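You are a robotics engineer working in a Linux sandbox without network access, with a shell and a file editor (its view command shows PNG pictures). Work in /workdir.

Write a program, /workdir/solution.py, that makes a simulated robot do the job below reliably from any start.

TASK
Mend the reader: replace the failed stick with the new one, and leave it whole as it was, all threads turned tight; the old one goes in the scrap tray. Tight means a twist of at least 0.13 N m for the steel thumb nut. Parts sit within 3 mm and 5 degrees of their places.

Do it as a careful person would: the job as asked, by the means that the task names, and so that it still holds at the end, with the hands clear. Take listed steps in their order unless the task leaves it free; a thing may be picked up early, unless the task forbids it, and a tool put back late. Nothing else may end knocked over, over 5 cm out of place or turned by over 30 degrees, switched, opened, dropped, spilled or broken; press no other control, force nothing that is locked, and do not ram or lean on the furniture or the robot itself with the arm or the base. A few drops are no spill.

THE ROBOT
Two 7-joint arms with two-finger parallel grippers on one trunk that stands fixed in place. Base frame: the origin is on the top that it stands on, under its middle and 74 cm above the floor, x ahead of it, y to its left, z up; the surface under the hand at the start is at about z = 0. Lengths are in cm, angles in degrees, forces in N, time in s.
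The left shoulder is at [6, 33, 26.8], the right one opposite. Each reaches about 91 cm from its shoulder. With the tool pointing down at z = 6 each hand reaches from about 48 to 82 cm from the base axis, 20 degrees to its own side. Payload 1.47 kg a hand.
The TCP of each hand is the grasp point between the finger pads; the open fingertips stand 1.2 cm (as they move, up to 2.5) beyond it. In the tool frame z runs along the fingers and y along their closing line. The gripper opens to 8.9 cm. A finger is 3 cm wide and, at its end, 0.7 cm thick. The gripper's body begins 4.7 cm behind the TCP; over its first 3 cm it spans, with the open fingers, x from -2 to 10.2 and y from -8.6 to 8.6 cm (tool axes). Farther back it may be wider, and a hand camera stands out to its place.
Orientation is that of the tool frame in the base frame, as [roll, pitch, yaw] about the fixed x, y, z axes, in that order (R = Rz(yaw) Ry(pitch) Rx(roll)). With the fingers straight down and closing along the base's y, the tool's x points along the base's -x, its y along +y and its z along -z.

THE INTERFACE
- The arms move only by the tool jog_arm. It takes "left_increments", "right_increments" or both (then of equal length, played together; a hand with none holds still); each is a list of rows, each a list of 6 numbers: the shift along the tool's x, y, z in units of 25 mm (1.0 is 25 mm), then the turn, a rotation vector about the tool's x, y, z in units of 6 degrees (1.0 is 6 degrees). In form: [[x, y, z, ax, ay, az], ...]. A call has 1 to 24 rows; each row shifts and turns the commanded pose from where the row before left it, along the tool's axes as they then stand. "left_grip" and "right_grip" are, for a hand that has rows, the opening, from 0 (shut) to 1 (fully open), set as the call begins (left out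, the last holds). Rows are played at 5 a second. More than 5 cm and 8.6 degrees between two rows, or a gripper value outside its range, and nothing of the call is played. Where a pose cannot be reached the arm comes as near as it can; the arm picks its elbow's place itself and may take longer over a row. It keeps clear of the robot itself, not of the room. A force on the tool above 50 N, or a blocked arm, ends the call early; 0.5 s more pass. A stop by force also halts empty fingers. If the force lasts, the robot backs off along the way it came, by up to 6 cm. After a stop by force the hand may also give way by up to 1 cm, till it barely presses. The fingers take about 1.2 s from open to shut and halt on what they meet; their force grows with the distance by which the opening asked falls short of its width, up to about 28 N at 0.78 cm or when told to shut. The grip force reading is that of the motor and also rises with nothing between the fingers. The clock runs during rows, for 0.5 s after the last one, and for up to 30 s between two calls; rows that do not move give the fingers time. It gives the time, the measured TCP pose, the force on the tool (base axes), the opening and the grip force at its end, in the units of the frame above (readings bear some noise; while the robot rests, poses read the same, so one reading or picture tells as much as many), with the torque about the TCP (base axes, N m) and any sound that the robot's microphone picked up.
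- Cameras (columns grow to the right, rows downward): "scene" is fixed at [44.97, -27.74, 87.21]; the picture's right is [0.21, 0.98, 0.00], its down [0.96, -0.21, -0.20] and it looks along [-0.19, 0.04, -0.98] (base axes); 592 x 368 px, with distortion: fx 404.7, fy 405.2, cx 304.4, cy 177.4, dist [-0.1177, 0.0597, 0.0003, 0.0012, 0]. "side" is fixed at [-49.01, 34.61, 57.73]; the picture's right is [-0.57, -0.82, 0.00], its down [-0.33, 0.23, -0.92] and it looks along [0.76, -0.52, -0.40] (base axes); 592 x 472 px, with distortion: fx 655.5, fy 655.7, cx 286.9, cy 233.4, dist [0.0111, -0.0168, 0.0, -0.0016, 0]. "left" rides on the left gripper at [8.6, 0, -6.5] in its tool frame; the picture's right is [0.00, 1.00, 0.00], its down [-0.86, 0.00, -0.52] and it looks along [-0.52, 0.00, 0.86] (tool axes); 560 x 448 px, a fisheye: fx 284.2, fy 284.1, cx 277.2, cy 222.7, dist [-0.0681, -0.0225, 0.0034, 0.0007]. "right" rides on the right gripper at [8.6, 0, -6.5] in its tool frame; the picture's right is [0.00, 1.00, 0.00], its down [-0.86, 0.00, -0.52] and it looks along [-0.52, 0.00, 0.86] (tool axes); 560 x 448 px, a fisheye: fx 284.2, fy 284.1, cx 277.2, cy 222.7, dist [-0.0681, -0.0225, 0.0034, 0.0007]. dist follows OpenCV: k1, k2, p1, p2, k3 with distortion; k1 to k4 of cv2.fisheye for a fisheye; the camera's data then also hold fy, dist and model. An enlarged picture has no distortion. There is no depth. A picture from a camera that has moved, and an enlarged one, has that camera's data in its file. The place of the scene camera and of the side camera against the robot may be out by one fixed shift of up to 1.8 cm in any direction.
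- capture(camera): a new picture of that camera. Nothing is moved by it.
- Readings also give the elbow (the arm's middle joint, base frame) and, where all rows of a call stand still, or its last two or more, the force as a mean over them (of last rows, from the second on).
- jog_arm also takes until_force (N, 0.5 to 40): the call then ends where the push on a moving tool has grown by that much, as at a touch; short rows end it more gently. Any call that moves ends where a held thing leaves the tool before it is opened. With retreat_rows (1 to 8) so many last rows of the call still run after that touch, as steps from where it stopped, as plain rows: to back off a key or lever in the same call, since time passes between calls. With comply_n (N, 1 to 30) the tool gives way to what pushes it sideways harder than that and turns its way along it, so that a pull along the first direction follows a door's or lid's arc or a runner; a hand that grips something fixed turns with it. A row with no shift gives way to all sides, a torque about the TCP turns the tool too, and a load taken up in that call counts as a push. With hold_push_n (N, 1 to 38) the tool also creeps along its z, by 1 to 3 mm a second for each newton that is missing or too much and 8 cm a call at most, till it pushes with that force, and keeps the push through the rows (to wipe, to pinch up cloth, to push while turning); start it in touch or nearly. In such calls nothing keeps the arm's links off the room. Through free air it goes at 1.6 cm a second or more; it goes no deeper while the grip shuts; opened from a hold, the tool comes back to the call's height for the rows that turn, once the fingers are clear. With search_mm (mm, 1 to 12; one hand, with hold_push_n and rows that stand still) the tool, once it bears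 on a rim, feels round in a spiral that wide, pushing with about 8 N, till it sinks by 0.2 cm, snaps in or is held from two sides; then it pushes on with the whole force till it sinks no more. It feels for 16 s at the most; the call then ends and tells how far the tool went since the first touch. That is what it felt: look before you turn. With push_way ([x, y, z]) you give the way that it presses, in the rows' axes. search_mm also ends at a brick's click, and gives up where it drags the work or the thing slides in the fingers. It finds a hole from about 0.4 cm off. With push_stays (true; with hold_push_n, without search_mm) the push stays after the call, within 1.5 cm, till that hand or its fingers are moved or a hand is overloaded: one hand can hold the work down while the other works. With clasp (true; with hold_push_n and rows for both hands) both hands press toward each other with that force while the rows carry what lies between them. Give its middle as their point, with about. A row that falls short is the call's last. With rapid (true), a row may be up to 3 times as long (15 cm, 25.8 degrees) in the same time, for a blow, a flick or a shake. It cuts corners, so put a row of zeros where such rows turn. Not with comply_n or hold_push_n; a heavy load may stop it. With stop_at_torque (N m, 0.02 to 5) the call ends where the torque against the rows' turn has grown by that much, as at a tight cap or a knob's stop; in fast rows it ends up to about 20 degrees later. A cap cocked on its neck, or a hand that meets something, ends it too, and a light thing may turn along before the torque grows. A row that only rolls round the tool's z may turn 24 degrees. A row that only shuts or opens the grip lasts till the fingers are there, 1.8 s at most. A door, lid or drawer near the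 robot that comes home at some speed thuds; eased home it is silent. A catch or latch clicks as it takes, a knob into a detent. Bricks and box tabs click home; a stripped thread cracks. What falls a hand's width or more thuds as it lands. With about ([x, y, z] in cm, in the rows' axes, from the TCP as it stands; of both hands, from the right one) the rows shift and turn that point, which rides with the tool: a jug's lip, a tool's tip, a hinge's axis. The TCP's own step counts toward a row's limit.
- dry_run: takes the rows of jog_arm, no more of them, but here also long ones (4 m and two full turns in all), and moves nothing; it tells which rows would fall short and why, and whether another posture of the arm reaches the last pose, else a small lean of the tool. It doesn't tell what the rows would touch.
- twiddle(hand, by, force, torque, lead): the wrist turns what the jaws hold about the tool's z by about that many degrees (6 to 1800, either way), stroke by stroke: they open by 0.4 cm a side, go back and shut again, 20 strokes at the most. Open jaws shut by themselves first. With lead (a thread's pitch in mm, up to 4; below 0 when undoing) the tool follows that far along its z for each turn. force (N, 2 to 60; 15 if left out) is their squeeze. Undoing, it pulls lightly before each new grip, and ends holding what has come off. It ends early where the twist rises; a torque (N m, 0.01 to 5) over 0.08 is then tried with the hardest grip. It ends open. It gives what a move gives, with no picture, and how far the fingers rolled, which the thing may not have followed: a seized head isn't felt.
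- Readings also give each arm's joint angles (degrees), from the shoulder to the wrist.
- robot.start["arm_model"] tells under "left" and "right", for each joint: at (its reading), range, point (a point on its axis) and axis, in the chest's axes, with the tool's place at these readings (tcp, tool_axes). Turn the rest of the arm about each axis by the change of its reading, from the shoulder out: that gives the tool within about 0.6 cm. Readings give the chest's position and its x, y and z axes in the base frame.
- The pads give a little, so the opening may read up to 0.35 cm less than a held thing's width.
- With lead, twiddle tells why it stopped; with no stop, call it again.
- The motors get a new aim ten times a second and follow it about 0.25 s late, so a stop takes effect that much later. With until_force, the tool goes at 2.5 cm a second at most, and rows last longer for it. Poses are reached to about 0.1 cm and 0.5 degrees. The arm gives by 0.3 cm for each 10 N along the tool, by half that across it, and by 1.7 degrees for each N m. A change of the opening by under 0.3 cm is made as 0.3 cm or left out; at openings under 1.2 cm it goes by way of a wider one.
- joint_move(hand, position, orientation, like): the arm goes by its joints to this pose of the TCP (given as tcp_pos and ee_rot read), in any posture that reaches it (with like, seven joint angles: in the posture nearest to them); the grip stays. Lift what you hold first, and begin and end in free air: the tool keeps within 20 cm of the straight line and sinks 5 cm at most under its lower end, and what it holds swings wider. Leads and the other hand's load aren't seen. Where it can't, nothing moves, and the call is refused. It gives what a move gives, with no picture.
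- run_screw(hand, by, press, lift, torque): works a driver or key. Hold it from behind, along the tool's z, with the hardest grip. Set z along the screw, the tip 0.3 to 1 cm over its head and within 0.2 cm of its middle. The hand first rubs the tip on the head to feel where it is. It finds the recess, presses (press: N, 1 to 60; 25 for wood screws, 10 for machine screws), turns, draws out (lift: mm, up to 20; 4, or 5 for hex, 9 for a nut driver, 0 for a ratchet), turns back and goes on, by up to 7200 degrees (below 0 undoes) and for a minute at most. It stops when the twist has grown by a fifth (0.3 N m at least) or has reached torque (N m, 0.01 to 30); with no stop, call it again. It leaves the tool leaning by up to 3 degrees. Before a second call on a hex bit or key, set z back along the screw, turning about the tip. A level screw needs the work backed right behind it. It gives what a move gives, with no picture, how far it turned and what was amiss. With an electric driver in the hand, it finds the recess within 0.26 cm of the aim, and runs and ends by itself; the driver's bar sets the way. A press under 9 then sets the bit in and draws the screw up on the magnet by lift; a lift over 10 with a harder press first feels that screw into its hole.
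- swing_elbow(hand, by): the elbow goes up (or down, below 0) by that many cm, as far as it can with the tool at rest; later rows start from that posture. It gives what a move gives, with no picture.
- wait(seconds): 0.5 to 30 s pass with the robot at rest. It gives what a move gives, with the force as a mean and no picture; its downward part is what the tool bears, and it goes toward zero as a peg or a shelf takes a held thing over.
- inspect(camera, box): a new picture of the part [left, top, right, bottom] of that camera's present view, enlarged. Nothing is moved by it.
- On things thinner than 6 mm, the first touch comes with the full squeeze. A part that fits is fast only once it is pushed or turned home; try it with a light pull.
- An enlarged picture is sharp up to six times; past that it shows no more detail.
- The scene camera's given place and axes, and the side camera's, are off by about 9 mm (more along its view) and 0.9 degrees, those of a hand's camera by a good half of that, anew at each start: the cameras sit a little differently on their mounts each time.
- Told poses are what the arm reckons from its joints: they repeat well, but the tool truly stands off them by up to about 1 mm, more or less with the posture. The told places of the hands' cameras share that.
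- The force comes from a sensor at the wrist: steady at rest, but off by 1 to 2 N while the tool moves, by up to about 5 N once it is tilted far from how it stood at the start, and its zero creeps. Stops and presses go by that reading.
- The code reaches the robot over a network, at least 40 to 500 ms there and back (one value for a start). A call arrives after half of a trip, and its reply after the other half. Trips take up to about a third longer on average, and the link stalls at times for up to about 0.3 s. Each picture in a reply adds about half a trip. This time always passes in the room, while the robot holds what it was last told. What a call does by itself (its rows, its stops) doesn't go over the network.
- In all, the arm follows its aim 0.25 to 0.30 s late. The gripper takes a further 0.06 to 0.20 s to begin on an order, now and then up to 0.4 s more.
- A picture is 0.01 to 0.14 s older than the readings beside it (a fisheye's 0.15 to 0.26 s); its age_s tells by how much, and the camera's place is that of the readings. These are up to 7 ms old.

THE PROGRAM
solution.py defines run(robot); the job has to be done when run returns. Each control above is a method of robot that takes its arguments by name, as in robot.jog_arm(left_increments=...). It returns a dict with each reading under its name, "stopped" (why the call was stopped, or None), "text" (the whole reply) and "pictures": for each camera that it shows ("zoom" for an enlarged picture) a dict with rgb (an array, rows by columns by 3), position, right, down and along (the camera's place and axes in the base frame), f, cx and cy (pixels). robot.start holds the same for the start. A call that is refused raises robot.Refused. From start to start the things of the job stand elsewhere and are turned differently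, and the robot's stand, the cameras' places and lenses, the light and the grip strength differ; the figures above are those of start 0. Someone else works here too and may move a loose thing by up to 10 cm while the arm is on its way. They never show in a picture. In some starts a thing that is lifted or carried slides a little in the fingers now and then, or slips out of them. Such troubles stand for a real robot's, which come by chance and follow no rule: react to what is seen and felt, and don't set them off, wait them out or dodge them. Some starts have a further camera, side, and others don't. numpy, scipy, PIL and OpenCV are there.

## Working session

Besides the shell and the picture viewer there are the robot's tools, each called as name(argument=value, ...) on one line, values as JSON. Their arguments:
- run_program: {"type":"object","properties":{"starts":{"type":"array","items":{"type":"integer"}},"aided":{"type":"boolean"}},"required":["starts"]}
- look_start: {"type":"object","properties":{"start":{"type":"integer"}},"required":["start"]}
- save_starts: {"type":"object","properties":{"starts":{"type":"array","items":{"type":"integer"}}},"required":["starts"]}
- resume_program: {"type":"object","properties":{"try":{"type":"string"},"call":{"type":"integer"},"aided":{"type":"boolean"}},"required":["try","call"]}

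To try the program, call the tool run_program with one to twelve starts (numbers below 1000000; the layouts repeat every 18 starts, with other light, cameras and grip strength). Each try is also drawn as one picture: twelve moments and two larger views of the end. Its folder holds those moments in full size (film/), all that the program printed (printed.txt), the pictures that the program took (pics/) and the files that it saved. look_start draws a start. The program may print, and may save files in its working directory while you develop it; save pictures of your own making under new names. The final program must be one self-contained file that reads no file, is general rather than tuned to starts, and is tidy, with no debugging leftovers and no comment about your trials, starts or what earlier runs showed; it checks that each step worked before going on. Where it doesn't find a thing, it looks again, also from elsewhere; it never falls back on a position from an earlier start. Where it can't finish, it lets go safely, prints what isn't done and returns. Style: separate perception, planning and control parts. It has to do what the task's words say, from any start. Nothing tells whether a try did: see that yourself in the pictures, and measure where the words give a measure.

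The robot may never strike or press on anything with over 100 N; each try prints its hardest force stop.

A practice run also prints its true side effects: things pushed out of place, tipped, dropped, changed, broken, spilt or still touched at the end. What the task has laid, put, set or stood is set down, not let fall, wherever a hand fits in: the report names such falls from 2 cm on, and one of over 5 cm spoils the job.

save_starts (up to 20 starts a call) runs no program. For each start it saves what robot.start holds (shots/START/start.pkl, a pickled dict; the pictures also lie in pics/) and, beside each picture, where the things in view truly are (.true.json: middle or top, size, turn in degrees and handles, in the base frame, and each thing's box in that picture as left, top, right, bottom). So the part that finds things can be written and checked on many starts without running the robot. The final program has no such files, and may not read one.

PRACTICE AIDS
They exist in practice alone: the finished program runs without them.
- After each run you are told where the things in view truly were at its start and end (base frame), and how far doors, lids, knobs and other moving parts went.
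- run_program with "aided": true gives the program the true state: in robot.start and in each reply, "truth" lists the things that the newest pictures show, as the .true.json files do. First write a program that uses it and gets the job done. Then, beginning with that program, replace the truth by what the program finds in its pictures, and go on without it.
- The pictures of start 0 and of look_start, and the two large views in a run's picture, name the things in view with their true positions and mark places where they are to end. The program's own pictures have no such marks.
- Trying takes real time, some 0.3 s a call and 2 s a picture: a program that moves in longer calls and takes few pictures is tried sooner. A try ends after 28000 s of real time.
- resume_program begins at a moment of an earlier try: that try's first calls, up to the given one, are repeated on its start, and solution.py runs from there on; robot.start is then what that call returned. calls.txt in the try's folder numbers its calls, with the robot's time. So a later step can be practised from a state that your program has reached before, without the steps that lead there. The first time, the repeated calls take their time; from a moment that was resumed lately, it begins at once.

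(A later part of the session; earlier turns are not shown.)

```bash
cd /workdir && ls runs/056_start212 | grep -v "^o_\|^v_" | head -20; ls runs | tail -32 | tr '\n' ' '; echo; cat runs/058_start*/printed.txt | grep -v "^==" | cut -c1-260 | head -60
```

```text
calls.txt
film.png
floor.png
log.txt
printed.txt
solution.py
start.pkl
state_00.pkl
state_01.pkl
state_02.pkl
055_start209 055_start210 056_start211 056_start212 056_start214 056_start215 056_start217 056_start218 056_start219 056_start220 056_start221 056_start222 056_start224 056_start249 057_start212 057_start249 058_start20 058_start21 059_start20 059_start21 059_start212 059_start249 060_start20 060_start21 060_start212 060_start214 060_start215 060_start217 060_start219 060_start22 060_start221 060_start23 
begin roll 0.3 Tz 0.01 w 3.19 ff 0.0 nut/reader (0.0, -131.0) 
slow 1.1 roll 47.1 Tz 0.08 w 2.16 ff 28.0 nut/reader (-12.0, -131.0) 
slow 0 roll 47.0 Tz 0.0 w 2.16 ff 27.8 nut/reader (-13.0, -131.0) 
fast 0 roll 47.1 Tz 0.11 w 2.21 ff 28.1 nut/reader (-17.0, -131.0) 
fast 0 roll 47.2 Tz 0.1 w 2.21 ff 28.3 nut/reader (-18.0, -131.0) 
rapid the robot refused a move (row 2 steps farther than a row can; nothing moved)
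rapid the robot refused a move (row 2 steps farther than a row can; nothing moved)
rapid the robot refused a move (row 2 steps farther than a row can; nothing moved)
twiddle None roll 40.2 Tz 0.0 w 3.29 ff 0.0 nut/reader (-18.0, -131.0) 
[117 246s] Trouble: the robot refused a move (row 2 steps farther than a row can; nothing moved); beginning the step again.
begin roll -0.1 Tz 0.01 w 3.19 ff 0.0 nut/reader (-18.0, -131.0) 
slow 1.1 roll 47.2 Tz 0.13 w 2.21 ff 27.7 nut/reader (-18.0, -131.0) 
slow 0 roll 46.9 Tz 0.15 w 2.21 ff 28.0 nut/reader (-19.0, -131.0) 
fast 0 roll 46.7 Tz 0.1 w 2.21 ff 27.4 nut/reader (-19.0, -131.0) 
fast 0 roll 47.0 Tz 0.15 w 2.21 ff 27.8 nut/reader (-19.0, -131.0) 
rapid the robot refused a move (row 2 steps farther than a row can; nothing moved)
rapid the robot refused a move (row 2 steps farther than a row can; nothing moved)
rapid the robot refused a move (row 2 steps farther than a row can; nothing moved)
twiddle None roll 39.8 Tz 0.0 w 3.29 ff 0.0 nut/reader (-19.0, -131.0) 
[183 370s] Trouble: the robot refused a move (row 2 steps farther than a row can; nothing moved); beginning the step again.
begin roll 0.1 Tz 0.01 w 3.19 ff 0.1 nut/reader (-19.0, -131.0) 
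slow 1.1 roll 47.0 Tz 0.09 w 2.21 ff 28.2 nut/reader (-20.0, -131.0) 
slow 0 roll 47.2 Tz 0.14 w 2.21 ff 27.9 nut/reader (-20.0, -131.0) 
fast 0 roll 47.0 Tz 0.15 w 2.21 ff 27.9 nut/reader (-20.0, -131.0) 
fast 0 roll 47.0 Tz 0.13 w 2.21 ff 27.4 nut/reader (-20.0, -131.0) 
rapid the robot refused a move (row 2 steps farther than a row can; nothing moved)
rapid the robot refused a move (row 2 steps farther than a row can; nothing moved)
rapid the robot refused a move (row 2 steps farther than a row can; nothing moved)
twiddle None roll 40.2 Tz 0.01 w 3.29 ff 0.1 nut/reader (-21.0, -131.0) 
[249 493s] Could not take the first nut off: the robot refused a move (row 2 steps farther than a row can; nothing moved).
[255 512s] Not done: take the first nut off; take the second nut off; take the hood off; take the heat sink off; look into the reader; pull the plug; put the plug aside; draw the old stick from its socket; put the old stick in the tray; lay the new stick in; p
END calls 255 sim 512 real 634 cpu 24
begin roll -0.1 Tz 0.0 w 3.19 ff 0.0 nut/reader (0.0, -93.0) 
slow 1.1 roll 47.2 Tz 0.05 w 2.16 ff 27.4 nut/reader (-13.0, -93.0) 
slow 0 roll 46.9 Tz 0.01 w 2.16 ff 27.7 nut/reader (-14.0, -93.0) 
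twiddle None roll 40.3 Tz 0.0 w 3.28 ff 0.0 nut/reader (-14.0, -93.0) 
tilt x roll 47.1 Tz 0.07 w 2.16 ff 27.7 nut/reader (-14.0, -93.0) 
rock x roll 46.9 Tz 0.03 w 2.21 ff 28.1 nut/reader (-14.0, -93.0) 
edge 0.7 roll 46.8 Tz 0.05 w 2.16 ff 27.7 nut/reader (-15.0, -93.0) 
edge 1.1 roll 47.2 Tz 0.08 w 2.16 ff 28.1 nut/reader (-15.0, -94.0) 
edge 1.4 STOP roll 15.5 Tz -0.01 w 0.0 ff 22.6 nut/reader (-15.0, -95.0) 
edge -1.1 roll 47.2 Tz 0.05 w 2.16 ff 28.0 nut/reader (-15.0, -93.0) 
edge -1.4 roll 46.6 Tz 0.14 w 2.21 ff 27.9 nut/reader (-22.0, -92.0) 
[145 295s] Trouble: the robot refused a move (row 2 steps farther than a row can; nothing moved); beginning the step again.
begin roll -0.0 Tz -0.01 w 3.19 ff 0.0 nut/reader (-21.0, -93.0) 
slow 1.1 roll 47.1 Tz 0.11 w 2.21 ff 27.6 nut/reader (-22.0, -93.0) 
slow 0 roll 47.0 Tz 0.12 w 2.21 ff 28.3 nut/reader (-22.0, -93.0) 
twiddle None roll 40.2 Tz -0.01 w 3.28 ff 0.1 nut/reader (-22.0, -93.0) 
tilt x roll 47.0 Tz 0.12 w 2.21 ff 27.9 nut/reader (-22.0, -93.0) 
rock x roll 47.2 Tz 0.05 w 2.21 ff 27.6 nut/reader (-23.0, -93.0) 
edge 0.7 roll 46.8 Tz 0.14 w 2.21 ff 27.9 nut/reader (-24.0, -93.0) 
edge 1.1 roll 47.3 Tz 0.11 w 1.93 ff 27.6 nut/reader (-24.0, -93.0) 
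edge 1.4 roll 46.7 Tz -0.02 w 0.0 ff 22.3 nut/reader (-24.0, -94.0) 
edge -1.1 roll 47.0 Tz 0.2 w 2.21 ff 28.0 nut/reader (-27.0, -92.0) 
edge -1.4 roll 47.0 Tz 0.18 w 2.21 ff 27.5 nut/reader (-28.0, -94.0) 
[239 480s] Trouble: the robot refused a move (row 2 steps farther than a row can; nothing moved); beginning the step again.
begin roll 0.2 Tz 0.0 w 3.25 ff 0.0 nut/reader (-28.0, -94.0) 
slow 1.1 roll 46.7 Tz 0.18 w 2.21 ff 27.8 nut/reader (-28.0, -94.0) 
slow 0 roll 47.0 Tz 0.24 w 2.21 ff 28.6 nut/reader (-29.0, -94.0) 
twiddle None roll 40.1 Tz -0.01 w 3.25 ff 0.2 nut/reader (-29.0, -94.0) 
```

```bash
cd /workdir && for r in 057_start212 057_start249 059_start20 059_start21 059_start212 059_start249; do echo "== $r"; grep -v "^==\|Not done" runs/$r/printed.txt | cut -c1-230 | head -24; done; ls dev/p_*.py; cat dev/p_jam*.py | head -70
```

```text
== 057_start212
[184 335s] begin roll 0.1 F [ 0.  -0.2  0.4] T [ 0.02  0.   -0.01] w 3.19 nut (-106.0, [32.7, 9.8, 3.5], [('reader', -107.0, [30.4, 2.1, 2.0], 0), ('fan ho', -107.0, [30.4, 2.1, 3.8], 0)]) 
[186 339s] firm roll -46.9 F [ 0.5 -0.6  0.2] T [ 0.01  0.05 -0.02] w 2.11 nut (-67.0, [32.7, 9.8, 3.5], [('reader', -107.0, [30.4, 2.1, 2.0], 0), ('fan ho', -107.0, [30.4, 2.1, 3.8], 0)]) 
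[189 344s] test False roll -46.9 F [-0.8 -1.7  2.8] T [ 0.01  0.03 -0.03] w 2.21 nut (-20.0, [32.7, 9.8, 3.5], [('reader', -107.0, [30.4, 2.1, 2.0], 0), ('fan ho', -107.0, [30.4, 2.1, 3.8], 0)]) 
[192 350s] firm roll -47.1 F [ 0.1 -0.4  0. ] T [ 0.02  0.02 -0.01] w 2.16 nut (27.0, [32.7, 9.8, 3.5], [('reader', -107.0, [30.4, 2.1, 2.0], 0), ('fan ho', -107.0, [30.4, 2.1, 3.8], 0)]) 
[195 355s] test False roll -47.3 F [ 0.1 -0.5  0.1] T [ 0.04  0.03 -0.02] w 2.16 nut (74.0, [32.7, 9.8, 3.5], [('reader', -107.0, [30.4, 2.1, 2.0], 0), ('fan ho', -107.0, [30.4, 2.1, 3.8], 0)]) 
[198 360s] firm roll -47.2 F [-0.9 -1.   2.9] T [ 0.    0.03 -0.03] w 2.21 nut (121.0, [32.7, 9.8, 3.5], [('reader', -107.0, [30.4, 2.1, 2.0], 0), ('fan ho', -107.0, [30.4, 2.1, 3.8], 0)]) 
[201 365s] test False roll -47.1 F [-0.3 -0.3  0.3] T [-0.01  0.    0.01] w 2.16 nut (168.0, [32.7, 9.8, 3.5], [('reader', -107.0, [30.4, 2.1, 2.0], 0), ('fan ho', -107.0, [30.4, 2.1, 3.8], 0)]) 
[204 368s] grip roll -0.2 F [ 0.3 -0.1  0.7] T [ 0.05  0.03 -0.02] w 2.21 nut (168.0, [32.7, 9.8, 3.5], [('reader', -107.0, [30.4, 2.1, 2.0], 0), ('fan ho', -107.0, [30.4, 2.1, 3.8], 0)]) 
[206 370s] slow roll -4.1 F [0.2 0.  0.2] T [0.02 0.02 0.  ] w 2.21 nut (172.0, [32.7, 9.8, 3.5], [('reader', -107.0, [30.4, 2.1, 2.0], 0), ('fan ho', -107.0, [30.4, 2.1, 3.8], 0)]) 
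[208 371s] slow roll -8.2 F [ 0.2 -0.2  0.3] T [0.04 0.03 0.  ] w 2.21 nut (176.0, [32.7, 9.8, 3.5], [('reader', -107.0, [30.4, 2.1, 2.0], 0), ('fan ho', -107.0, [30.4, 2.1, 3.8], 0)]) 
[210 373s] slow roll -12.3 F [ 0.6 -0.4  0.5] T [ 0.03  0.05 -0.01] w 2.21 nut (-180.0, [32.7, 9.8, 3.5], [('reader', -107.0, [30.4, 2.1, 2.0], 0), ('fan ho', -107.0, [30.4, 2.1, 3.8], 0)]) 
[212 374s] slow roll -16.2 F [ 0.3 -0.2  0.2] T [0.05 0.03 0.01] w 2.21 nut (-176.0, [32.7, 9.8, 3.5], [('reader', -107.0, [30.4, 2.1, 2.0], 0), ('fan ho', -107.0, [30.4, 2.1, 3.8], 0)]) 
[214 376s] slow roll -20.3 F [0.4 0.  0.4] T [-0.01  0.04  0.  ] w 2.21 nut (-172.0, [32.7, 9.8, 3.5], [('reader', -107.0, [30.4, 2.1, 2.0], 0), ('fan ho', -107.0, [30.4, 2.1, 3.8], 0)]) 
[216 378s] slow roll -24.2 F [ 0.2 -0.1  0.5] T [ 0.02  0.01 -0.03] w 2.21 nut (-168.0, [32.7, 9.8, 3.5], [('reader', -107.0, [30.4, 2.1, 2.0], 0), ('fan ho', -107.0, [30.4, 2.1, 3.8], 0)]) 
[218 379s] slow roll -28.2 F [ 0.1 -0.1  0.3] T [ 0.03  0.02 -0.01] w 2.21 nut (-164.0, [32.7, 9.8, 3.5], [('reader', -107.0, [30.4, 2.1, 2.0], 0), ('fan ho', -107.0, [30.4, 2.1, 3.8], 0)]) 
[220 381s] slow roll -32.2 F [ 0.6 -0.3  0.2] T [0.02 0.04 0.  ] w 2.21 nut (-160.0, [32.7, 9.8, 3.5], [('reader', -107.0, [30.4, 2.1, 2.0], 0), ('fan ho', -107.0, [30.4, 2.1, 3.8], 0)]) 
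[222 382s] slow roll -36.1 F [-0.2  0.1  0.2] T [ 0.01 -0.03  0.  ] w 2.21 nut (-156.0, [32.7, 9.8, 3.5], [('reader', -107.0, [30.4, 2.1, 2.0], 0), ('fan ho', -107.0, [30.4, 2.1, 3.8], 0)]) 
[224 384s] slow roll -40.1 F [ 0.3 -0.3  0.2] T [ 0.05  0.05 -0.01] w 2.21 nut (-152.0, [32.7, 9.8, 3.5], [('reader', -107.0, [30.4, 2.1, 2.0], 0), ('fan ho', -107.0, [30.4, 2.1, 3.8], 0)]) 
[226 385s] slow roll -44.0 F [ 0.7 -0.4 -0.2] T [0.03 0.05 0.  ] w 2.21 nut (-148.0, [32.7, 9.8, 3.5], [('reader', -107.0, [30.4, 2.1, 2.0], 0), ('fan ho', -107.0, [30.4, 2.1, 3.8], 0)]) 
[229 389s] soft roll -47.4 F [ 0.3 -0.4  0.2] T [0.04 0.06 0.01] w 2.16 nut (-101.0, [32.7, 9.8, 3.5], [('reader', -107.0, [30.4, 2.1, 2.0], 0), ('fan ho', -107.0, [30.4, 2.1, 3.8], 0)]) 
[232 393s] soft roll -46.9 F [ 0.4 -0.5  0.1] T [0.03 0.   0.02] w 2.21 nut (-54.0, [32.7, 9.8, 3.6], [('reader', -107.0, [30.4, 2.1, 2.0], 0), ('fan ho', -107.0, [30.4, 2.1, 3.8], 0)]) 
[235 396s] soft roll -47.4 F [ 0.7 -0.3 -0.2] T [ 0.03  0.06 -0.03] w 2.11 nut (-7.0, [32.7, 9.8, 3.6], [('reader', -107.0, [30.4, 2.1, 2.0], 0), ('fan ho', -107.0, [30.4, 2.1, 3.8], 0)]) 
[238 400s] soft roll -47.1 F [ 0.3 -0.5  0.3] T [0.02 0.02 0.01] w 2.21 nut (40.0, [32.7, 9.8, 3.6], [('reader', -107.0, [30.4, 2.1, 2.0], 0), ('fan ho', -107.0, [30.4, 2.1, 3.8], 0)]) 
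[241 403s] soft roll -47.2 F [ 0.8 -1.   0. ] T [0.03 0.08 0.01] w 2.16 nut (87.0, [32.7, 9.8, 3.6], [('reader', -107.0, [30.4, 2.1, 2.0], 0), ('fan ho', -107.0, [30.4, 2.1, 3.8], 0)]) 
== 057_start249
[205 392s] begin roll -0.2 F [-0.4  0.   0.2] T [ 0.02 -0.06 -0.01] w 3.15 nut (-134.0, [31.1, -29.0, 3.5], [('reader', -134.0, [25.6, -34.8, 2.0], 0), ('fan ho', -134.0, [25.6, -34.8, 3.8], 0)]) 
[207 396s] firm roll -47.2 F [-1.5 -3.6  0.9] T [-0.02  0.02 -0.03] w 2.12 nut (-93.0, [31.1, -29.0, 3.5], [('reader', -134.0, [25.6, -34.8, 2.0], 0), ('fan ho', -134.0, [25.6, -34.8, 3.8], 0)]) 
[210 402s] test False roll -47.0 F [-0.4 -0.1  0.1] T [ 0.04  0.02 -0.02] w 2.21 nut (-46.0, [31.1, -29.0, 3.5], [('reader', -134.0, [25.6, -34.8, 2.0], 0), ('fan ho', -134.0, [25.6, -34.8, 3.8], 0)]) 
[213 408s] firm roll -47.1 F [-0.2 -0.3  0.1] T [ 0.05  0.08 -0.03] w 2.16 nut (1.0, [31.1, -29.0, 3.5], [('reader', -134.0, [25.6, -34.8, 2.0], 0), ('fan ho', -134.0, [25.6, -34.8, 3.8], 0)]) 
[216 413s] test False roll -47.0 F [0.5 0.  0.2] T [-0.07  0.03  0.01] w 2.16 nut (48.0, [31.1, -29.0, 3.5], [('reader', -134.0, [25.6, -34.8, 2.0], 0), ('fan ho', -134.0, [25.6, -34.8, 3.8], 0)]) 
[219 419s] firm roll -47.2 F [-1.8 -3.2  0.8] T [-0.06 -0.04 -0.04] w 2.21 nut (95.0, [31.1, -29.0, 3.5], [('reader', -134.0, [25.6, -34.8, 2.0], 0), ('fan ho', -134.0, [25.6, -34.8, 3.8], 0)]) 
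[222 424s] test False roll -47.2 F [-1.  -0.9  1.1] T [-0.02 -0.03 -0.03] w 2.16 nut (143.0, [31.1, -29.0, 3.5], [('reader', -134.0, [25.6, -34.8, 2.0], 0), ('fan ho', -134.0, [25.6, -34.8, 3.8], 0)]) 
[225 427s] grip roll 0.1 F [-0.2  0.5  0.3] T [ 0.   -0.04 -0.02] w 2.21 nut (143.0, [31.1, -29.0, 3.5], [('reader', -134.0, [25.6, -34.8, 2.0], 0), ('fan ho', -134.0, [25.6, -34.8, 3.8], 0)]) 
[227 429s] slow roll -4.0 F [-0.2 -0.4  0.3] T [ 0.02 -0.02 -0.01] w 2.21 nut (147.0, [31.1, -29.0, 3.5], [('reader', -134.0, [25.6, -34.8, 2.0], 0), ('fan ho', -134.0, [25.6, -34.8, 3.8], 0)]) 
[229 430s] slow roll -7.9 F [-0.4 -0.1  0.6] T [ 0.01 -0.05 -0.01] w 2.21 nut (151.0, [31.1, -29.0, 3.5], [('reader', -134.0, [25.6, -34.8, 2.0], 0), ('fan ho', -134.0, [25.6, -34.8, 3.8], 0)]) 
[231 432s] slow roll -11.9 F [0.  0.4 0. ] T [-0.04 -0.04  0.  ] w 2.21 nut (155.0, [31.1, -29.0, 3.5], [('reader', -134.0, [25.6, -34.8, 2.0], 0), ('fan ho', -134.0, [25.6, -34.8, 3.8], 0)]) 
[233 434s] slow roll -16.0 F [-0.4 -0.1  0.4] T [-0.02 -0.07  0.  ] w 2.21 nut (159.0, [31.1, -29.0, 3.5], [('reader', -134.0, [25.6, -34.8, 2.0], 0), ('fan ho', -134.0, [25.6, -34.8, 3.8], 0)]) 
[235 435s] slow roll -20.3 F [-0.2 -0.1  0.3] T [-0.01 -0.02 -0.01] w 2.21 nut (163.0, [31.1, -29.0, 3.5], [('reader', -134.0, [25.6, -34.8, 2.0], 0), ('fan ho', -134.0, [25.6, -34.8, 3.8], 0)]) 
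[237 437s] slow roll -24.1 F [-0.2  0.   0.3] T [ 0.   -0.04 -0.01] w 2.21 nut (167.0, [31.1, -29.0, 3.5], [('reader', -134.0, [25.6, -34.8, 2.0], 0), ('fan ho', -134.0, [25.6, -34.8, 3.8], 0)]) 
[239 439s] slow roll -28.0 F [-0.2  0.1  0.3] T [-0.01 -0.04  0.01] w 2.21 nut (171.0, [31.1, -29.0, 3.5], [('reader', -134.0, [25.6, -34.8, 2.0], 0), ('fan ho', -134.0, [25.6, -34.8, 3.8], 0)]) 
[241 440s] slow roll -31.9 F [-0.1  0.2  0.3] T [-0.04 -0.01 -0.01] w 2.21 nut (175.0, [31.1, -29.0, 3.5], [('reader', -134.0, [25.6, -34.8, 2.0], 0), ('fan ho', -134.0, [25.6, -34.8, 3.8], 0)]) 
[243 442s] slow roll -36.2 F [-0.3  0.3  0.4] T [-0.05 -0.06  0.01] w 2.21 nut (179.0, [31.1, -29.0, 3.5], [('reader', -134.0, [25.6, -34.8, 2.0], 0), ('fan ho', -134.0, [25.6, -34.8, 3.8], 0)]) 
[245 443s] slow roll -40.0 F [ 0.  -0.1  0.1] T [ 0.03 -0.02  0.  ] w 2.21 nut (-177.0, [31.1, -29.0, 3.5], [('reader', -134.0, [25.6, -34.8, 2.0], 0), ('fan ho', -134.0, [25.6, -34.8, 3.8], 0)]) 
[247 445s] slow roll -44.0 F [0.1 0.3 0.1] T [ 0.01  0.06 -0.01] w 2.21 nut (-173.0, [31.1, -29.0, 3.5], [('reader', -134.0, [25.6, -34.8, 2.0], 0), ('fan ho', -134.0, [25.6, -34.8, 3.8], 0)]) 
[250 448s] soft roll -47.2 F [-0.2  0.1 -0.2] T [-0.05 -0.01  0.01] w 2.12 nut (-126.0, [31.1, -29.0, 3.5], [('reader', -134.0, [25.6, -34.8, 2.0], 0), ('fan ho', -134.0, [25.6, -34.8, 3.8], 0)]) 
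[253 452s] soft roll -47.2 F [-0.5  0.1  0.6] T [-0.05 -0.06  0.01] w 2.21 nut (-79.0, [31.1, -29.0, 3.6], [('reader', -134.0, [25.6, -34.8, 2.0], 0), ('fan ho', -134.0, [25.6, -34.8, 3.8], 0)]) 
[256 456s] soft roll -47.2 F [-0.5  0.4  0.8] T [-0.05 -0.03  0.  ] w 2.16 nut (-32.0, [31.1, -29.0, 3.6], [('reader', -134.0, [25.6, -34.8, 2.0], 0), ('fan ho', -134.0, [25.6, -34.8, 3.8], 0)]) 
[259 459s] soft roll -47.0 F [0.2 0.4 0.3] T [-0.04  0.01  0.01] w 2.21 nut (15.0, [31.1, -29.0, 3.6], [('reader', -134.0, [25.6, -34.8, 2.0], 0), ('fan ho', -134.0, [25.6, -34.8, 3.8], 0)]) 
[262 462s] soft roll -47.1 F [-0.2  0.3  0.2] T [-0.03 -0.01  0.  ] w 2.16 nut (63.0, [31.1, -29.0, 3.6], [('reader', -134.0, [25.6, -34.8, 2.0], 0), ('fan ho', -134.0, [25.6, -34.8, 3.8], 0)]) 
== 059_start20
grip 0:0/2.21/0.02
steps 3:/2.16/0.00 6:/2.16/-0.07 9:2/2.11/-0.06 12:/2.11/-0.02 15:/2.11/-0.07 18:11/2.11/-0.03 21:/2.11/-0.03 24:/2.11/-0.04 27:20/2.11/0.04 30:/2.11/-0.02 33:/2.11/0.00 36:29/2.11/0.01 39:/2.11/-0.01 42:/2.11/-0.01 45:37/2.11/0.0
steps 42:/2.11/-0.01 39:/2.11/0.02 36:29/2.11/0.02 33:/2.11/-0.03 30:/2.11/-0.04 27:20/2.11/0.02 24:/2.11/0.06 21:/2.11/0.03 18:10/2.11/0.07 15:/2.11/0.04 12:/2.11/0.04 9:2/2.11/0.11
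steps 12:/2.11/-0.11 15:/2.11/-0.03 18:10/2.11/-0.02 21:/2.11/-0.05 24:/2.11/-0.02 27:19/2.11/-0.05 30:/2.11/0.04 33:/2.11/0.00 36:28/2.11/0.01 39:/2.11/0.00 42:/2.11/0.00 45:37/2.11/0.01
steps 42:/2.11/0.00 39:/2.11/0.01 36:29/2.11/0.02 33:/2.11/0.01 30:/2.21/0.03 27:4/2.21/0.06 24:/2.21/0.07 21:/2.21/0.14 18:-1/2.21/0.07 15:/2.16/0.07 12:/2.16/0.05 9:-1/2.11/0.13
rows 10 45:/2.11/0.02 9:0/2.11/0.14 45:/2.11/-0.01 9:/2.11/0.12 45:/2.11/0.01 9:/2.11/0.09 45:/2.11/-0.01 9:1/2.11/0.12 45:/2.11/-0.02 9:/2.11/0.13 45:/2.11/-0.02 9:/2.11/0.07 45:/2.11/-0.01 9:1/2.11/0.12 45:/2.11/-0.01 9:/2.11/0.
rows 2 45:/2.11/0.02 9:1/2.11/0.12 45:/2.11/0.01 9:/2.11/0.10 45:/2.11/-0.03 9:/2.11/0.09 45:/2.11/0.02 9:1/2.11/0.07 45:/2.11/0.01 9:/2.11/0.14 45:/2.11/0.01 9:/2.11/0.15 45:/2.11/0.00 9:1/2.11/0.14 45:/2.11/0.01 9:/2.11/0.08 45:
END calls 177 sim 324 real 652 cpu 22
== 059_start21
grip 0:0/2.16/-0.01
steps 3:/2.16/-0.02 6:/2.16/-0.06 9:2/2.13/-0.08 12:/2.13/-0.07 15:/2.13/-0.04 18:11/2.13/-0.01 21:/2.13/-0.06 24:/2.13/-0.02 27:20/2.13/-0.03 30:/2.13/0.01 33:/2.13/-0.03 36:29/2.13/-0.02 39:/2.13/-0.02 42:/2.13/0.00 45:38/2.13/-
steps 42:/2.13/0.00 39:/2.13/0.00 36:29/2.13/0.00 33:/2.13/0.00 30:/2.13/-0.01 27:20/2.13/0.04 24:/2.13/-0.01 21:/2.13/0.01 18:11/2.13/-0.01 15:/2.13/0.07 12:/2.13/0.07 9:2/2.13/0.08
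steps 12:/2.13/-0.08 15:/2.13/0.00 18:11/2.13/0.00 21:/2.13/0.00 24:/2.13/-0.05 27:19/2.13/-0.05 30:/2.13/0.00 33:/2.13/-0.03 36:28/2.13/-0.01 39:/2.13/-0.01 42:/2.13/0.00 45:37/2.13/-0.02
steps 42:/2.13/0.02 39:/2.13/-0.01 36:29/2.13/0.01 33:/2.13/0.00 30:/2.13/-0.01 27:20/2.13/-0.01 24:/2.13/0.03 21:/2.13/0.03 18:11/2.13/0.04 15:/2.13/0.06 12:/2.13/0.06 9:2/2.13/0.08
rows 10 45:/2.13/-0.01 9:2/2.13/0.13 45:/2.13/-0.01 9:/2.13/0.13 45:/2.13/-0.02 9:/2.13/0.09 45:/2.13/-0.01 9:2/2.13/0.05 45:/2.13/0.00 9:/2.13/0.15 45:/2.13/-0.01 9:/2.13/0.09 45:/2.13/-0.01 9:1/2.13/0.13 45:/2.13/-0.02 9:/2.13/0
rows 2 45:/2.13/0.01 9:1/2.13/0.14 45:/2.13/-0.04 9:/2.13/0.10 45:/2.13/0.01 9:/2.13/0.09 45:/2.13/0.00 9:1/2.13/0.10 45:/2.13/0.00 9:/2.13/0.10 45:/2.13/-0.01 9:/2.13/0.10 45:/2.13/-0.04 9:1/2.13/0.11 45:/2.13/0.00 9:/2.13/0.10 4
END calls 177 sim 271 real 566 cpu 22
== 059_start212
grip 0:0/2.21/0.03
steps 3:/2.16/-0.06 6:/2.16/-0.04 9:2/2.11/-0.09 12:/2.11/-0.08 15:/2.11/-0.04 18:10/2.11/-0.03 21:/2.11/-0.03 24:/2.11/-0.06 27:19/2.11/-0.02 30:/2.11/-0.04 33:/2.11/-0.02 36:28/2.11/0.01 39:/2.11/-0.01 42:/2.11/-0.01 45:37/2.11/
steps 42:/2.11/-0.03 39:/2.11/0.01 36:28/2.11/0.01 33:/2.11/0.01 30:/2.11/0.00 27:19/2.11/-0.02 24:/2.11/-0.05 21:/2.11/0.06 18:10/2.11/0.03 15:/2.11/0.07 12:/2.11/0.03 9:1/2.11/0.13
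steps 12:/2.11/-0.07 15:/2.11/-0.06 18:10/2.11/0.03 21:/2.11/-0.06 24:/2.11/-0.06 27:19/2.11/-0.02 30:/2.11/-0.01 33:/2.11/0.00 36:28/2.11/-0.02 39:/2.11/0.00 42:/2.11/-0.02 45:37/2.11/-0.01
steps 42:/2.11/0.00 39:/2.11/0.01 36:28/2.11/0.01 33:/2.11/0.02 30:/2.11/0.03 27:19/2.11/-0.04 24:/2.11/0.02 21:/2.11/0.05 18:10/2.11/0.00 15:/2.11/0.06 12:/2.11/0.06 9:1/2.11/0.11
rows 10 45:/2.11/-0.02 9:1/2.11/0.12 45:/2.11/0.02 9:/2.11/0.14 45:/2.11/-0.03 9:/2.11/0.11 45:/2.11/-0.01 9:1/2.11/0.09 45:/2.11/0.00 9:/2.11/0.13 45:/2.11/0.02 9:/2.11/0.07 45:/2.11/0.02 9:1/2.11/0.13 45:/2.11/0.01 9:/2.11/0.06 
rows 2 45:/2.11/0.02 9:0/2.11/0.13 45:/2.11/0.02 9:/2.11/0.05 45:/2.11/-0.02 9:/2.11/0.03 45:/2.11/0.02 9:0/2.11/0.08 45:/2.11/0.02 9:/2.11/0.03 45:/2.11/0.01 9:/2.11/0.12 45:/2.11/0.01 9:0/2.11/0.13 45:/2.11/0.02 9:/2.11/0.07 45:
END calls 177 sim 278 real 565 cpu 22
== 059_start249
grip 0:0/2.21/0.00
steps 3:/2.16/-0.04 6:/2.16/-0.07 9:3/2.12/-0.06 12:/2.12/-0.10 15:/2.12/-0.03 18:11/2.12/-0.04 21:/2.12/-0.02 24:/2.12/-0.01 27:20/2.12/0.01 30:/2.12/-0.01 33:/2.12/-0.01 36:29/2.12/-0.01 39:/2.12/0.00 42:/2.12/0.02 45:38/2.12/-0
steps 42:/2.12/0.02 39:/2.12/0.02 36:29/2.12/0.02 33:/2.12/0.02 30:/2.12/0.02 27:20/2.12/-0.01 24:/2.12/0.04 21:/2.12/0.04 18:12/2.12/0.03 15:/2.12/0.05 12:/2.12/0.09 9:3/2.12/0.10
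steps 12:/2.12/-0.05 15:/2.12/0.00 18:11/2.12/-0.05 21:/2.12/-0.03 24:/2.12/-0.01 27:20/2.12/0.03 30:/2.12/-0.01 33:/2.12/0.00 36:29/2.12/-0.02 39:/2.12/0.01 42:/2.12/-0.01 45:38/2.12/0.00
steps 42:/2.12/0.01 39:/2.12/0.01 36:29/2.12/0.01 33:/2.12/0.02 30:/2.12/0.00 27:20/2.12/0.04 24:/2.12/0.06 21:/2.12/0.07 18:11/2.12/0.04 15:/2.12/0.05 12:/2.12/0.08 9:2/2.12/0.10
rows 10 45:/2.12/-0.01 9:2/2.12/0.11 45:/2.12/0.03 9:/2.12/0.14 45:/2.12/0.00 9:/2.12/0.11 45:/2.12/0.00 9:2/2.12/0.15 45:/2.12/0.01 9:/2.12/0.13 45:/2.12/0.02 9:/2.12/0.14 45:/2.12/0.01 9:2/2.12/0.11 45:/2.12/0.00 9:/2.12/0.11 45
rows 2 45:/2.12/0.02 9:2/2.12/0.05 45:/2.12/0.00 9:/2.12/0.08 45:/2.12/0.02 9:/2.12/0.16 45:/2.12/0.01 9:2/2.12/0.14 45:/2.12/0.02 9:/2.12/0.15 45:/2.12/0.02 9:/2.12/0.16 45:/2.12/-0.02 9:2/2.12/0.16 45:/2.12/0.02 9:/2.12/0.11 45:
END calls 199 sim 326 real 618 cpu 30
dev/p_dry.py
dev/p_mix.py
dev/p_power.py
dev/p_stiff.py
dev/p_twist.py
dev/p_zone.pycat: 'dev/p_jam*.py': No such file or directory
```

```bash
cd /workdir && cat dev/p_power.py; awk '$1>=85 && $1<=146' runs/058_start21/log.txt | grep -v "ROUTE\|APPROACH\|TRAVEL\|CHOOSE" | cut -c1-190 | tail -62; grep "RATE reader" runs/058_start21/log.txt | tail -5 | cut -c1-120
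```

```text
def go(job, robot):
    mode = int(os.getcwd().split('start')[-1]) % 2
    arm, start = job.grab_nut('first nut', 1)
    def yaw():
        robot.capture(camera=arm.name)
        t = min([t for t in robot.truth if t['name'] == 'steel thumb nut'], key=lambda t: np.linalg.norm(np.array(t['centre']) - place_of(arm.pose)))
        r = [t['yaw'] for t in robot.truth if t['name'] in ('reader base', 'fan hood')]
        return wrap(t['yaw'] - r[0]), r[0]
    def show(tag): _print(tag, 'roll %.1f' % between(start, arm.pose)[5], 'Tz', arm.torque[2], 'w', arm.opening, 'ff', robot.last[arm.name + '_finger_force'], 'nut/reader', yaw(), arm.heard or '')
    def back(p=None):
        arm.grip(3.0); arm.move(start if p is None else p, pace=1)
    R = lambda a: [0, 0, 0, 0, 0, a]
    def way(tag, n, rows, grip=0.0, at=None, **k):
        for i in range(n):
            back(at)
            try: s = arm.jog([STILL] + rows, grip, **k)
            except Failure as e: _print(tag, e); return
        show(tag + (' STOP' if s else ''))
    def tw(**k):
        back(); r = robot.twiddle(hand=arm.name, **k); arm.read(r); arm.aim = arm.pose; show(f'twiddle {r["stopped"]}')
    r = robot.inspect(camera=arm.name, box=[200, 150, 360, 310]); cv2.imwrite('nut.png', r['pictures']['zoom']['rgb'][:, :, ::-1])
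    show('begin')
    way('slow 1.1', 3, [R(47 / 12)] * 12, 1.1)
    way('slow 0', 3, [R(47 / 12)] * 12)
    if mode == 0:
        way('fast 0', 3, [R(23.5)] * 2)
        way('fast 0', 3, [R(23.5)] * 2)
        way('rapid', 3, [R(47), STILL], rapid=True)
        way('rapid', 3, [R(47), STILL], rapid=True)
        way('rapid', 6, [R(47), STILL], rapid=True)
        tw(by=40, torque=1.0, force=60)
    else:
        tw(by=40, torque=1.0, force=60)
        way('tilt x', 3, [[0, 0, 0, 4, 0, 0]] + [R(47 / 12)] * 12)
        way('rock x', 3, [[0, 0, 0, 3, 0, 0]] + [[0, 0, 0, 6 * (-1) ** (k + 1), 0, 47 / 12] for k in range(12)])
        for x in (0.7, 1.1, 1.4, -1.1, -1.4):
            rows = [between(shift(x), turn(z=47 / 12) @ shift(x))] * 12
            way(f'edge {x}', 2, rows, at=start @ shift(x))
    back(start @ turn(z=47))
    for k in range(6):
        arm.jog([STILL, R(-47), STILL], 0.0, rapid=True); show('undo rapid'); back(start @ turn(z=47))
    raise SystemExit
go(job, robot)
  85  171.1   jog_a l 8 [ -0.03  -0.01  -0.03  -0.02  -0.   -46.95] -> [25.36, -3.02, 5.79] [-180.0, 0.1, -69.8] F [0.3, 0.2, -0.4] T [-0.04, 0.04, 0.0] w 2.97   
  86  177.2   twidd l 1 [0. 0. 0. 0. 0. 0.] by=40 torque=1.0 force=60 -> [25.34, -3.02, 5.77] [-180.0, 0.1, -109.9] F [0.4, 0.5, -0.2] T [-0.08, 0.06, 0.0] w 3.28   
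  88  178.1   jog_a l 1 [0. 0. 0. 0. 0. 0.] grip=3.0 -> [25.34, -3.02, 5.77] [-180.0, 0.1, -109.9] F [0.4, 0.5, -0.2] T [-0.09, 0.06, -0.01] w 3.0   
  89  180.1   jog_a l 7 [ -0.04  -0.01   0.01  -0.05  -0.02 -40.33] -> [25.34, -2.9, 5.74] [180.0, 0.1, -69.5] F [0.2, 0.4, -0.3] T [-0.06, 0.03, -0.01] w 3.0   
  90  183.9   jog_a l 14 [ 0.  0.  0.  4.  0. 47.] grip=0.0 -> [25.29, -2.91, 5.78] [-177.5, 3.1, -116.3] F [-2.4, 0.1, 0.5] T [-0.05, 0.17, 0.06] w 2.21   
  91  185.1   jog_a l 1 [0. 0. 0. 0. 0. 0.] grip=3.0 -> [25.39, -2.9, 5.77] [-177.6, 3.1, -116.3] F [0.2, 0.5, -0.1] T [-0.08, 0.03, -0.01] w 2.97   
  92  187.3   jog_a l 8 [  0.05  -0.01   0.    -3.68   1.72 -46.86] -> [25.32, -2.97, 5.76] [179.9, 0.2, -69.4] F [0.4, 0.5, -0.3] T [-0.08, 0.05, 0.0] w 2.97   
  93  191.1   jog_a l 14 [ 0.  0.  0.  4.  0. 47.] grip=0.0 -> [25.24, -2.95, 5.78] [-177.6, 3.1, -116.6] F [-2.3, 0.4, 0.8] T [-0.01, 0.26, 0.07] w 2.16   
  94  192.3   jog_a l 1 [0. 0. 0. 0. 0. 0.] grip=3.0 -> [25.34, -3.04, 5.8] [-177.6, 3.1, -116.6] F [0.5, 0.5, -0.3] T [-0.08, 0.08, -0.01] w 2.97   
  95  194.5   jog_a l 8 [ -0.01  -0.03   0.02  -3.64   1.74 -47.  ] -> [25.31, -2.97, 5.77] [-179.6, 0.0, -69.7] F [-0.1, 0.1, -0.4] T [-0.02, -0.01, 0.0] w 2.97   
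  96  198.7   jog_a l 14 [ 0.  0.  0.  4.  0. 47.] grip=0.0 -> [25.24, -2.97, 5.81] [-177.5, 2.9, -116.6] F [-2.9, 1.8, 3.2] T [-0.05, 0.2, 0.07] w 2.16   
  98  200.2   jog_a l 1 [0. 0. 0. 0. 0. 0.] grip=3.0 -> [25.24, -2.96, 5.8] [-177.5, 2.9, -116.6] F [0.4, 0.4, -0.5] T [-0.07, 0.05, -0.01] w 2.97   
  99  202.4   jog_a l 8 [  0.    -0.06   0.03  -3.73   1.62 -47.04] -> [25.41, -3.02, 5.76] [-179.8, 0.1, -69.6] F [0.3, 0.1, -0.2] T [-0.03, 0.05, -0.01] w 2.97   
 100  206.2   jog_a l 14 [ 0.  0.  0.  3.  0. 47.] grip=0.0 -> [25.32, -2.93, 5.73] [-177.4, 0.3, -116.7] F [-0.9, 2.8, 1.2] T [0.01, 0.24, 0.03] w 2.21   
 101  207.2   jog_a l 1 [0. 0. 0. 0. 0. 0.] grip=3.0 -> [25.39, -3.0, 5.72] [-176.7, 0.2, -116.7] F [0.1, 0.2, -0.2] T [-0.04, 0.02, -0.01] w 2.97   
 102  209.4   jog_a l 8 [ -0.     0.01  -0.02  -2.92  -1.17 -47.05] -> [25.36, -3.01, 5.7] [-179.9, 0.1, -69.7] F [0.6, 0.2, -0.4] T [-0.03, 0.09, 0.0] w 2.97   
 103  213.4   jog_a l 14 [ 0.  0.  0.  3.  0. 47.] grip=0.0 -> [25.3, -2.93, 5.72] [-177.3, 0.1, -116.7] F [-1.9, 2.2, -0.2] T [0.12, 0.28, -0.03] w 2.21   
 104  214.6   jog_a l 1 [0. 0. 0. 0. 0. 0.] grip=3.0 -> [25.4, -3.01, 5.76] [-176.9, 0.4, -116.7] F [0.5, 0.1, -0.4] T [-0.03, 0.07, -0.01] w 2.97   
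 105  216.8   jog_a l 8 [ -0.     0.    -0.02  -2.88  -1.14 -47.06] -> [25.38, -3.02, 5.76] [-179.9, 0.1, -69.6] F [0.3, 0.2, -0.4] T [-0.04, 0.06, -0.01] w 2.97   
 106  220.8   jog_a l 14 [ 0.  0.  0.  3.  0. 47.] grip=0.0 -> [25.34, -2.91, 5.74] [-177.5, 0.0, -116.5] F [-1.2, 2.9, 1.5] T [0.05, 0.21, 0.03] w 2.21   
 108  222.1   jog_a l 1 [0. 0. 0. 0. 0. 0.] grip=3.0 -> [25.37, -3.03, 5.75] [-177.0, 0.2, -116.5] F [0.3, 0.0, -0.3] T [-0.01, 0.04, -0.01] w 2.97   
 109  224.3   jog_a l 8 [  0.6   -0.3    0.    -2.78  -1.19 -46.94] -> [25.67, -3.7, 5.75] [179.9, 0.0, -69.7] F [0.2, 0.3, -0.2] T [-0.06, 0.04, -0.02] w 2.97   
 110  227.9   jog_a l 13 [-0.02  0.57  0.    0.    0.   47.  ] grip=0.0 -> [25.04, -3.66, 5.72] [-179.7, 0.0, -116.7] F [3.2, -0.4, -0.2] T [-0.01, 0.06, 0.06] w 2.16   
 111  228.9   jog_a l 1 [0. 0. 0. 0. 0. 0.] grip=3.0 -> [25.03, -3.66, 5.71] [-179.7, 0.0, -116.7] F [0.5, 0.0, -0.3] T [-0.01, 0.08, -0.01] w 2.97   
 112  231.1   jog_a l 8 [ -0.07  -0.53  -0.02  -0.14  -0.15 -47.08] -> [25.58, -3.64, 5.79] [179.9, -0.1, -69.7] F [0.4, 0.1, -0.2] T [-0.03, 0.06, -0.01] w 2.97   
 113  234.7   jog_a l 13 [-0.02  0.57  0.    0.    0.   47.  ] grip=0.0 -> [25.0, -3.66, 5.8] [-179.7, 0.0, -116.4] F [2.4, -0.2, -0.6] T [0.0, 0.03, 0.05] w 2.16   
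 115  236.0   jog_a l 1 [0. 0. 0. 0. 0. 0.] grip=3.0 -> [25.01, -3.66, 5.79] [179.8, -0.3, -116.4] F [0.3, 0.2, -0.4] T [-0.04, 0.04, -0.01] w 2.97   
 116  238.2   jog_a l 8 [  0.29  -0.73   0.02   0.03  -0.18 -46.93] -> [25.79, -4.0, 5.78] [-180.0, 0.2, -69.8] F [0.3, 0.0, -0.1] T [-0.01, 0.05, -0.01] w 2.97   
 117  241.9   jog_a l 13 [-0.03  0.9   0.    0.    0.   47.  ] grip=0.0 -> [24.85, -3.99, 5.77] [-179.9, 0.2, -116.4] F [1.9, 0.1, 0.5] T [0.03, 0.0, 0.04] w 2.16   
 118  243.3   jog_a l 1 [0. 0. 0. 0. 0. 0.] grip=3.0 -> [24.77, -3.96, 5.73] [-180.0, 0.2, -116.5] F [0.2, 0.0, 0.0] T [-0.01, 0.02, -0.02] w 2.97   
 119  245.6   jog_a l 8 [ -0.06  -0.87  -0.    -0.06   0.04 -46.97] -> [25.73, -4.01, 5.75] [-180.0, 0.2, -69.5] F [0.4, 0.0, -0.3] T [0.0, 0.06, -0.01] w 2.97   
 120  249.3   jog_a l 13 [-0.03  0.9   0.    0.    0.   47.  ] grip=0.0 -> [24.76, -4.01, 5.73] [179.8, 0.2, -116.8] F [1.0, 0.3, -0.2] T [0.0, 0.06, 0.08] w 2.16   
 122  250.4   jog_a l 1 [0. 0. 0. 0. 0. 0.] grip=3.0 -> [24.76, -4.01, 5.72] [179.8, 0.2, -116.9] F [0.6, 0.1, -0.3] T [-0.01, 0.09, -0.01] w 2.97   
 123  252.6   jog_a l 8 [  0.18  -1.03  -0.02   0.05   0.09 -47.13] -> [25.83, -4.3, 5.82] [180.0, 0.2, -69.6] F [0.4, 0.1, -0.4] T [-0.02, 0.07, -0.02] w 2.97   
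 124  255.8   jog_a l 13 [-0.04  1.15  0.    0.    0.   47.  ] grip=0.0 -> [25.01, -4.61, 5.86] [-179.6, -0.3, -101.2] F [0.8, -0.4, -0.4] T [-0.06, 0.1, -0.02] w 0.0   STOP stopped in row 1
 125  257.2   jog_a l 1 [0. 0. 0. 0. 0. 0.] grip=3.0 -> [25.01, -4.61, 5.86] [-179.6, -0.3, -101.2] F [0.5, 0.1, -0.3] T [-0.02, 0.08, -0.01] w 3.0   
 126  259.0   jog_a l 6 [ -0.3   -0.83   0.1   -0.31  -0.52 -31.62] -> [25.8, -4.3, 5.74] [179.9, 0.1, -69.5] F [0.5, 0.2, -0.7] T [-0.04, 0.07, -0.02] w 3.0   
 127  261.8   jog_a l 13 [-0.04  1.15  0.    0.    0.   47.  ] grip=0.0 -> [25.49, -4.56, 5.86] [179.9, -0.2, -85.1] F [0.7, -0.8, -0.3] T [0.02, 0.1, -0.01] w 0.0   STOP stopped in row 6 (l
 129  263.3   jog_a l 1 [0. 0. 0. 0. 0. 0.] grip=3.0 -> [25.49, -4.56, 5.86] [179.9, -0.2, -85.1] F [0.6, -0.2, -0.6] T [0.02, 0.08, -0.02] w 3.0   
 130  264.7   jog_a l 4 [ -2.66   0.05   0.09   0.14  -0.3  -15.53] -> [24.96, -1.9, 5.77] [-180.0, 0.2, -69.6] F [0.4, -0.1, -0.4] T [0.02, 0.06, -0.01] w 3.0   
 131  268.3   jog_a l 13 [ 0.03 -0.9   0.    0.    0.   47.  ] grip=0.0 -> [25.78, -1.94, 5.71] [179.5, 0.2, -116.7] F [-2.5, 0.9, -0.4] T [-0.03, 0.13, 0.08] w 2.16   
 132  269.7   jog_a l 1 [0. 0. 0. 0. 0. 0.] grip=3.0 -> [25.86, -1.96, 5.74] [180.0, 0.4, -116.7] F [0.5, 0.0, -0.4] T [-0.01, 0.07, -0.01] w 2.97   
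 133  272.1   jog_a l 8 [  0.08   0.84  -0.02   0.03   0.15 -47.07] -> [25.06, -1.88, 5.77] [180.0, 0.0, -69.4] F [3.1, 1.7, 0.6] T [-0.01, -0.02, 0.01] w 3.05   
 134  275.9   jog_a l 13 [ 0.03 -0.9   0.    0.    0.   47.  ] grip=0.0 -> [25.8, -1.97, 5.75] [179.7, -0.1, -116.8] F [-4.1, 0.8, 1.7] T [0.01, 0.22, 0.05] w 2.16   
 136  277.9   jog_a l 1 [0. 0. 0. 0. 0. 0.] grip=3.0 -> [25.8, -1.97, 5.74] [179.7, -0.1, -116.9] F [0.3, 0.0, -0.4] T [0.0, 0.04, -0.02] w 2.97   
 137  280.1   jog_a l 8 [ -0.19   0.97  -0.01   0.15  -0.06 -47.12] -> [25.11, -1.84, 5.87] [-179.8, -0.5, -69.3] F [1.9, -2.5, -0.4] T [-0.07, 0.02, -0.09] w 2.97   
 138  283.9   jog_a l 13 [ 0.04 -1.15  0.    0.    0.   47.  ] grip=0.0 -> [25.82, -1.73, 5.8] [179.8, 0.0, -116.5] F [-4.6, -0.5, 2.8] T [0.02, 0.24, 0.13] w 2.21   
 139  285.6   jog_a l 1 [0. 0. 0. 0. 0. 0.] grip=3.0 -> [25.85, -1.85, 5.82] [179.9, -0.1, -116.6] F [1.1, -2.7, -0.4] T [-0.06, 0.0, -0.01] w 2.97   
 140  287.8   jog_a l 8 [  0.01   0.94   0.04   0.15  -0.08 -46.96] -> [25.28, -1.8, 5.81] [-179.6, -0.5, -69.7] F [2.1, -3.0, -0.1] T [-0.09, 0.05, -0.1] w 3.0   
 141  291.4   jog_a l 13 [ 0.04 -1.15  0.    0.    0.   47.  ] grip=0.0 -> [26.22, -1.61, 5.72] [179.8, 0.3, -116.2] F [-3.2, -0.7, 1.8] T [0.01, 0.18, 0.14] w 2.21   
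 143  293.4   jog_a l 1 [0. 0. 0. 0. 0. 0.] grip=3.0 -> [26.28, -1.72, 5.74] [180.0, 0.1, -116.3] F [1.6, -2.7, -0.6] T [-0.1, 0.04, 0.0] w 2.97   
 144  294.6   jog_a l 3 [ 1.59  0.2  -0.04  0.08  0.14  0.35] -> [25.45, -2.92, 5.74] [180.0, 0.2, -116.8] F [0.3, 0.1, -0.5] T [-0.02, 0.04, -0.01] w 3.0   
 145  294.6 REFUSED jog_arm row 2 steps farther than a row can; nothing moved
 145  294.6 PRINT Trouble: the robot refused a move (row 2 steps farther than a row can; nothing moved); beginning the step again.
 146  295.7   jog_a l 2 [-0.07 -0.04  0.02  0.05 -0.07  0.16] -> [25.55, -2.9, 5.75] [-179.6, 0.4, -117.3] F [0.4, 0.0, -0.3] T [-0.01, 0.06, -0.01] w 3.0   
  59  121.3 RATE reader left 0.89 [25.78  5.02  0.05] yaw 86.9 moved [-0.04 -0.02  0.05  0.02 -0.12 -0.14] ERR [-0.02  0
 151  304.7 RATE reader left 0.67 [26.33  5.58  0.03] yaw 87.4 moved [ 0.59 -0.51  0.03  0.07  0.    0.44] ERR [ 0.03 -0
 153  304.7 RATE reader left 0.89 [26.36  5.99  0.12] yaw 87.2 moved [ 0.09 -0.27  0.12  0.06 -0.42  3.19] ERR [ 0.07 -0
 245  490.2 RATE reader left 0.66 [26.76  6.58  0.02] yaw 86.3 moved [ 0.62 -0.37  0.02 -0.02  0.01 -0.93] ERR [-0.04 -0
 247  490.2 RATE reader left 0.92 [26.81  7.    0.11] yaw 86.1 moved [-0.17 -0.16  0.11  0.01 -0.46  2.13] ERR [ 0.01 -0
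```

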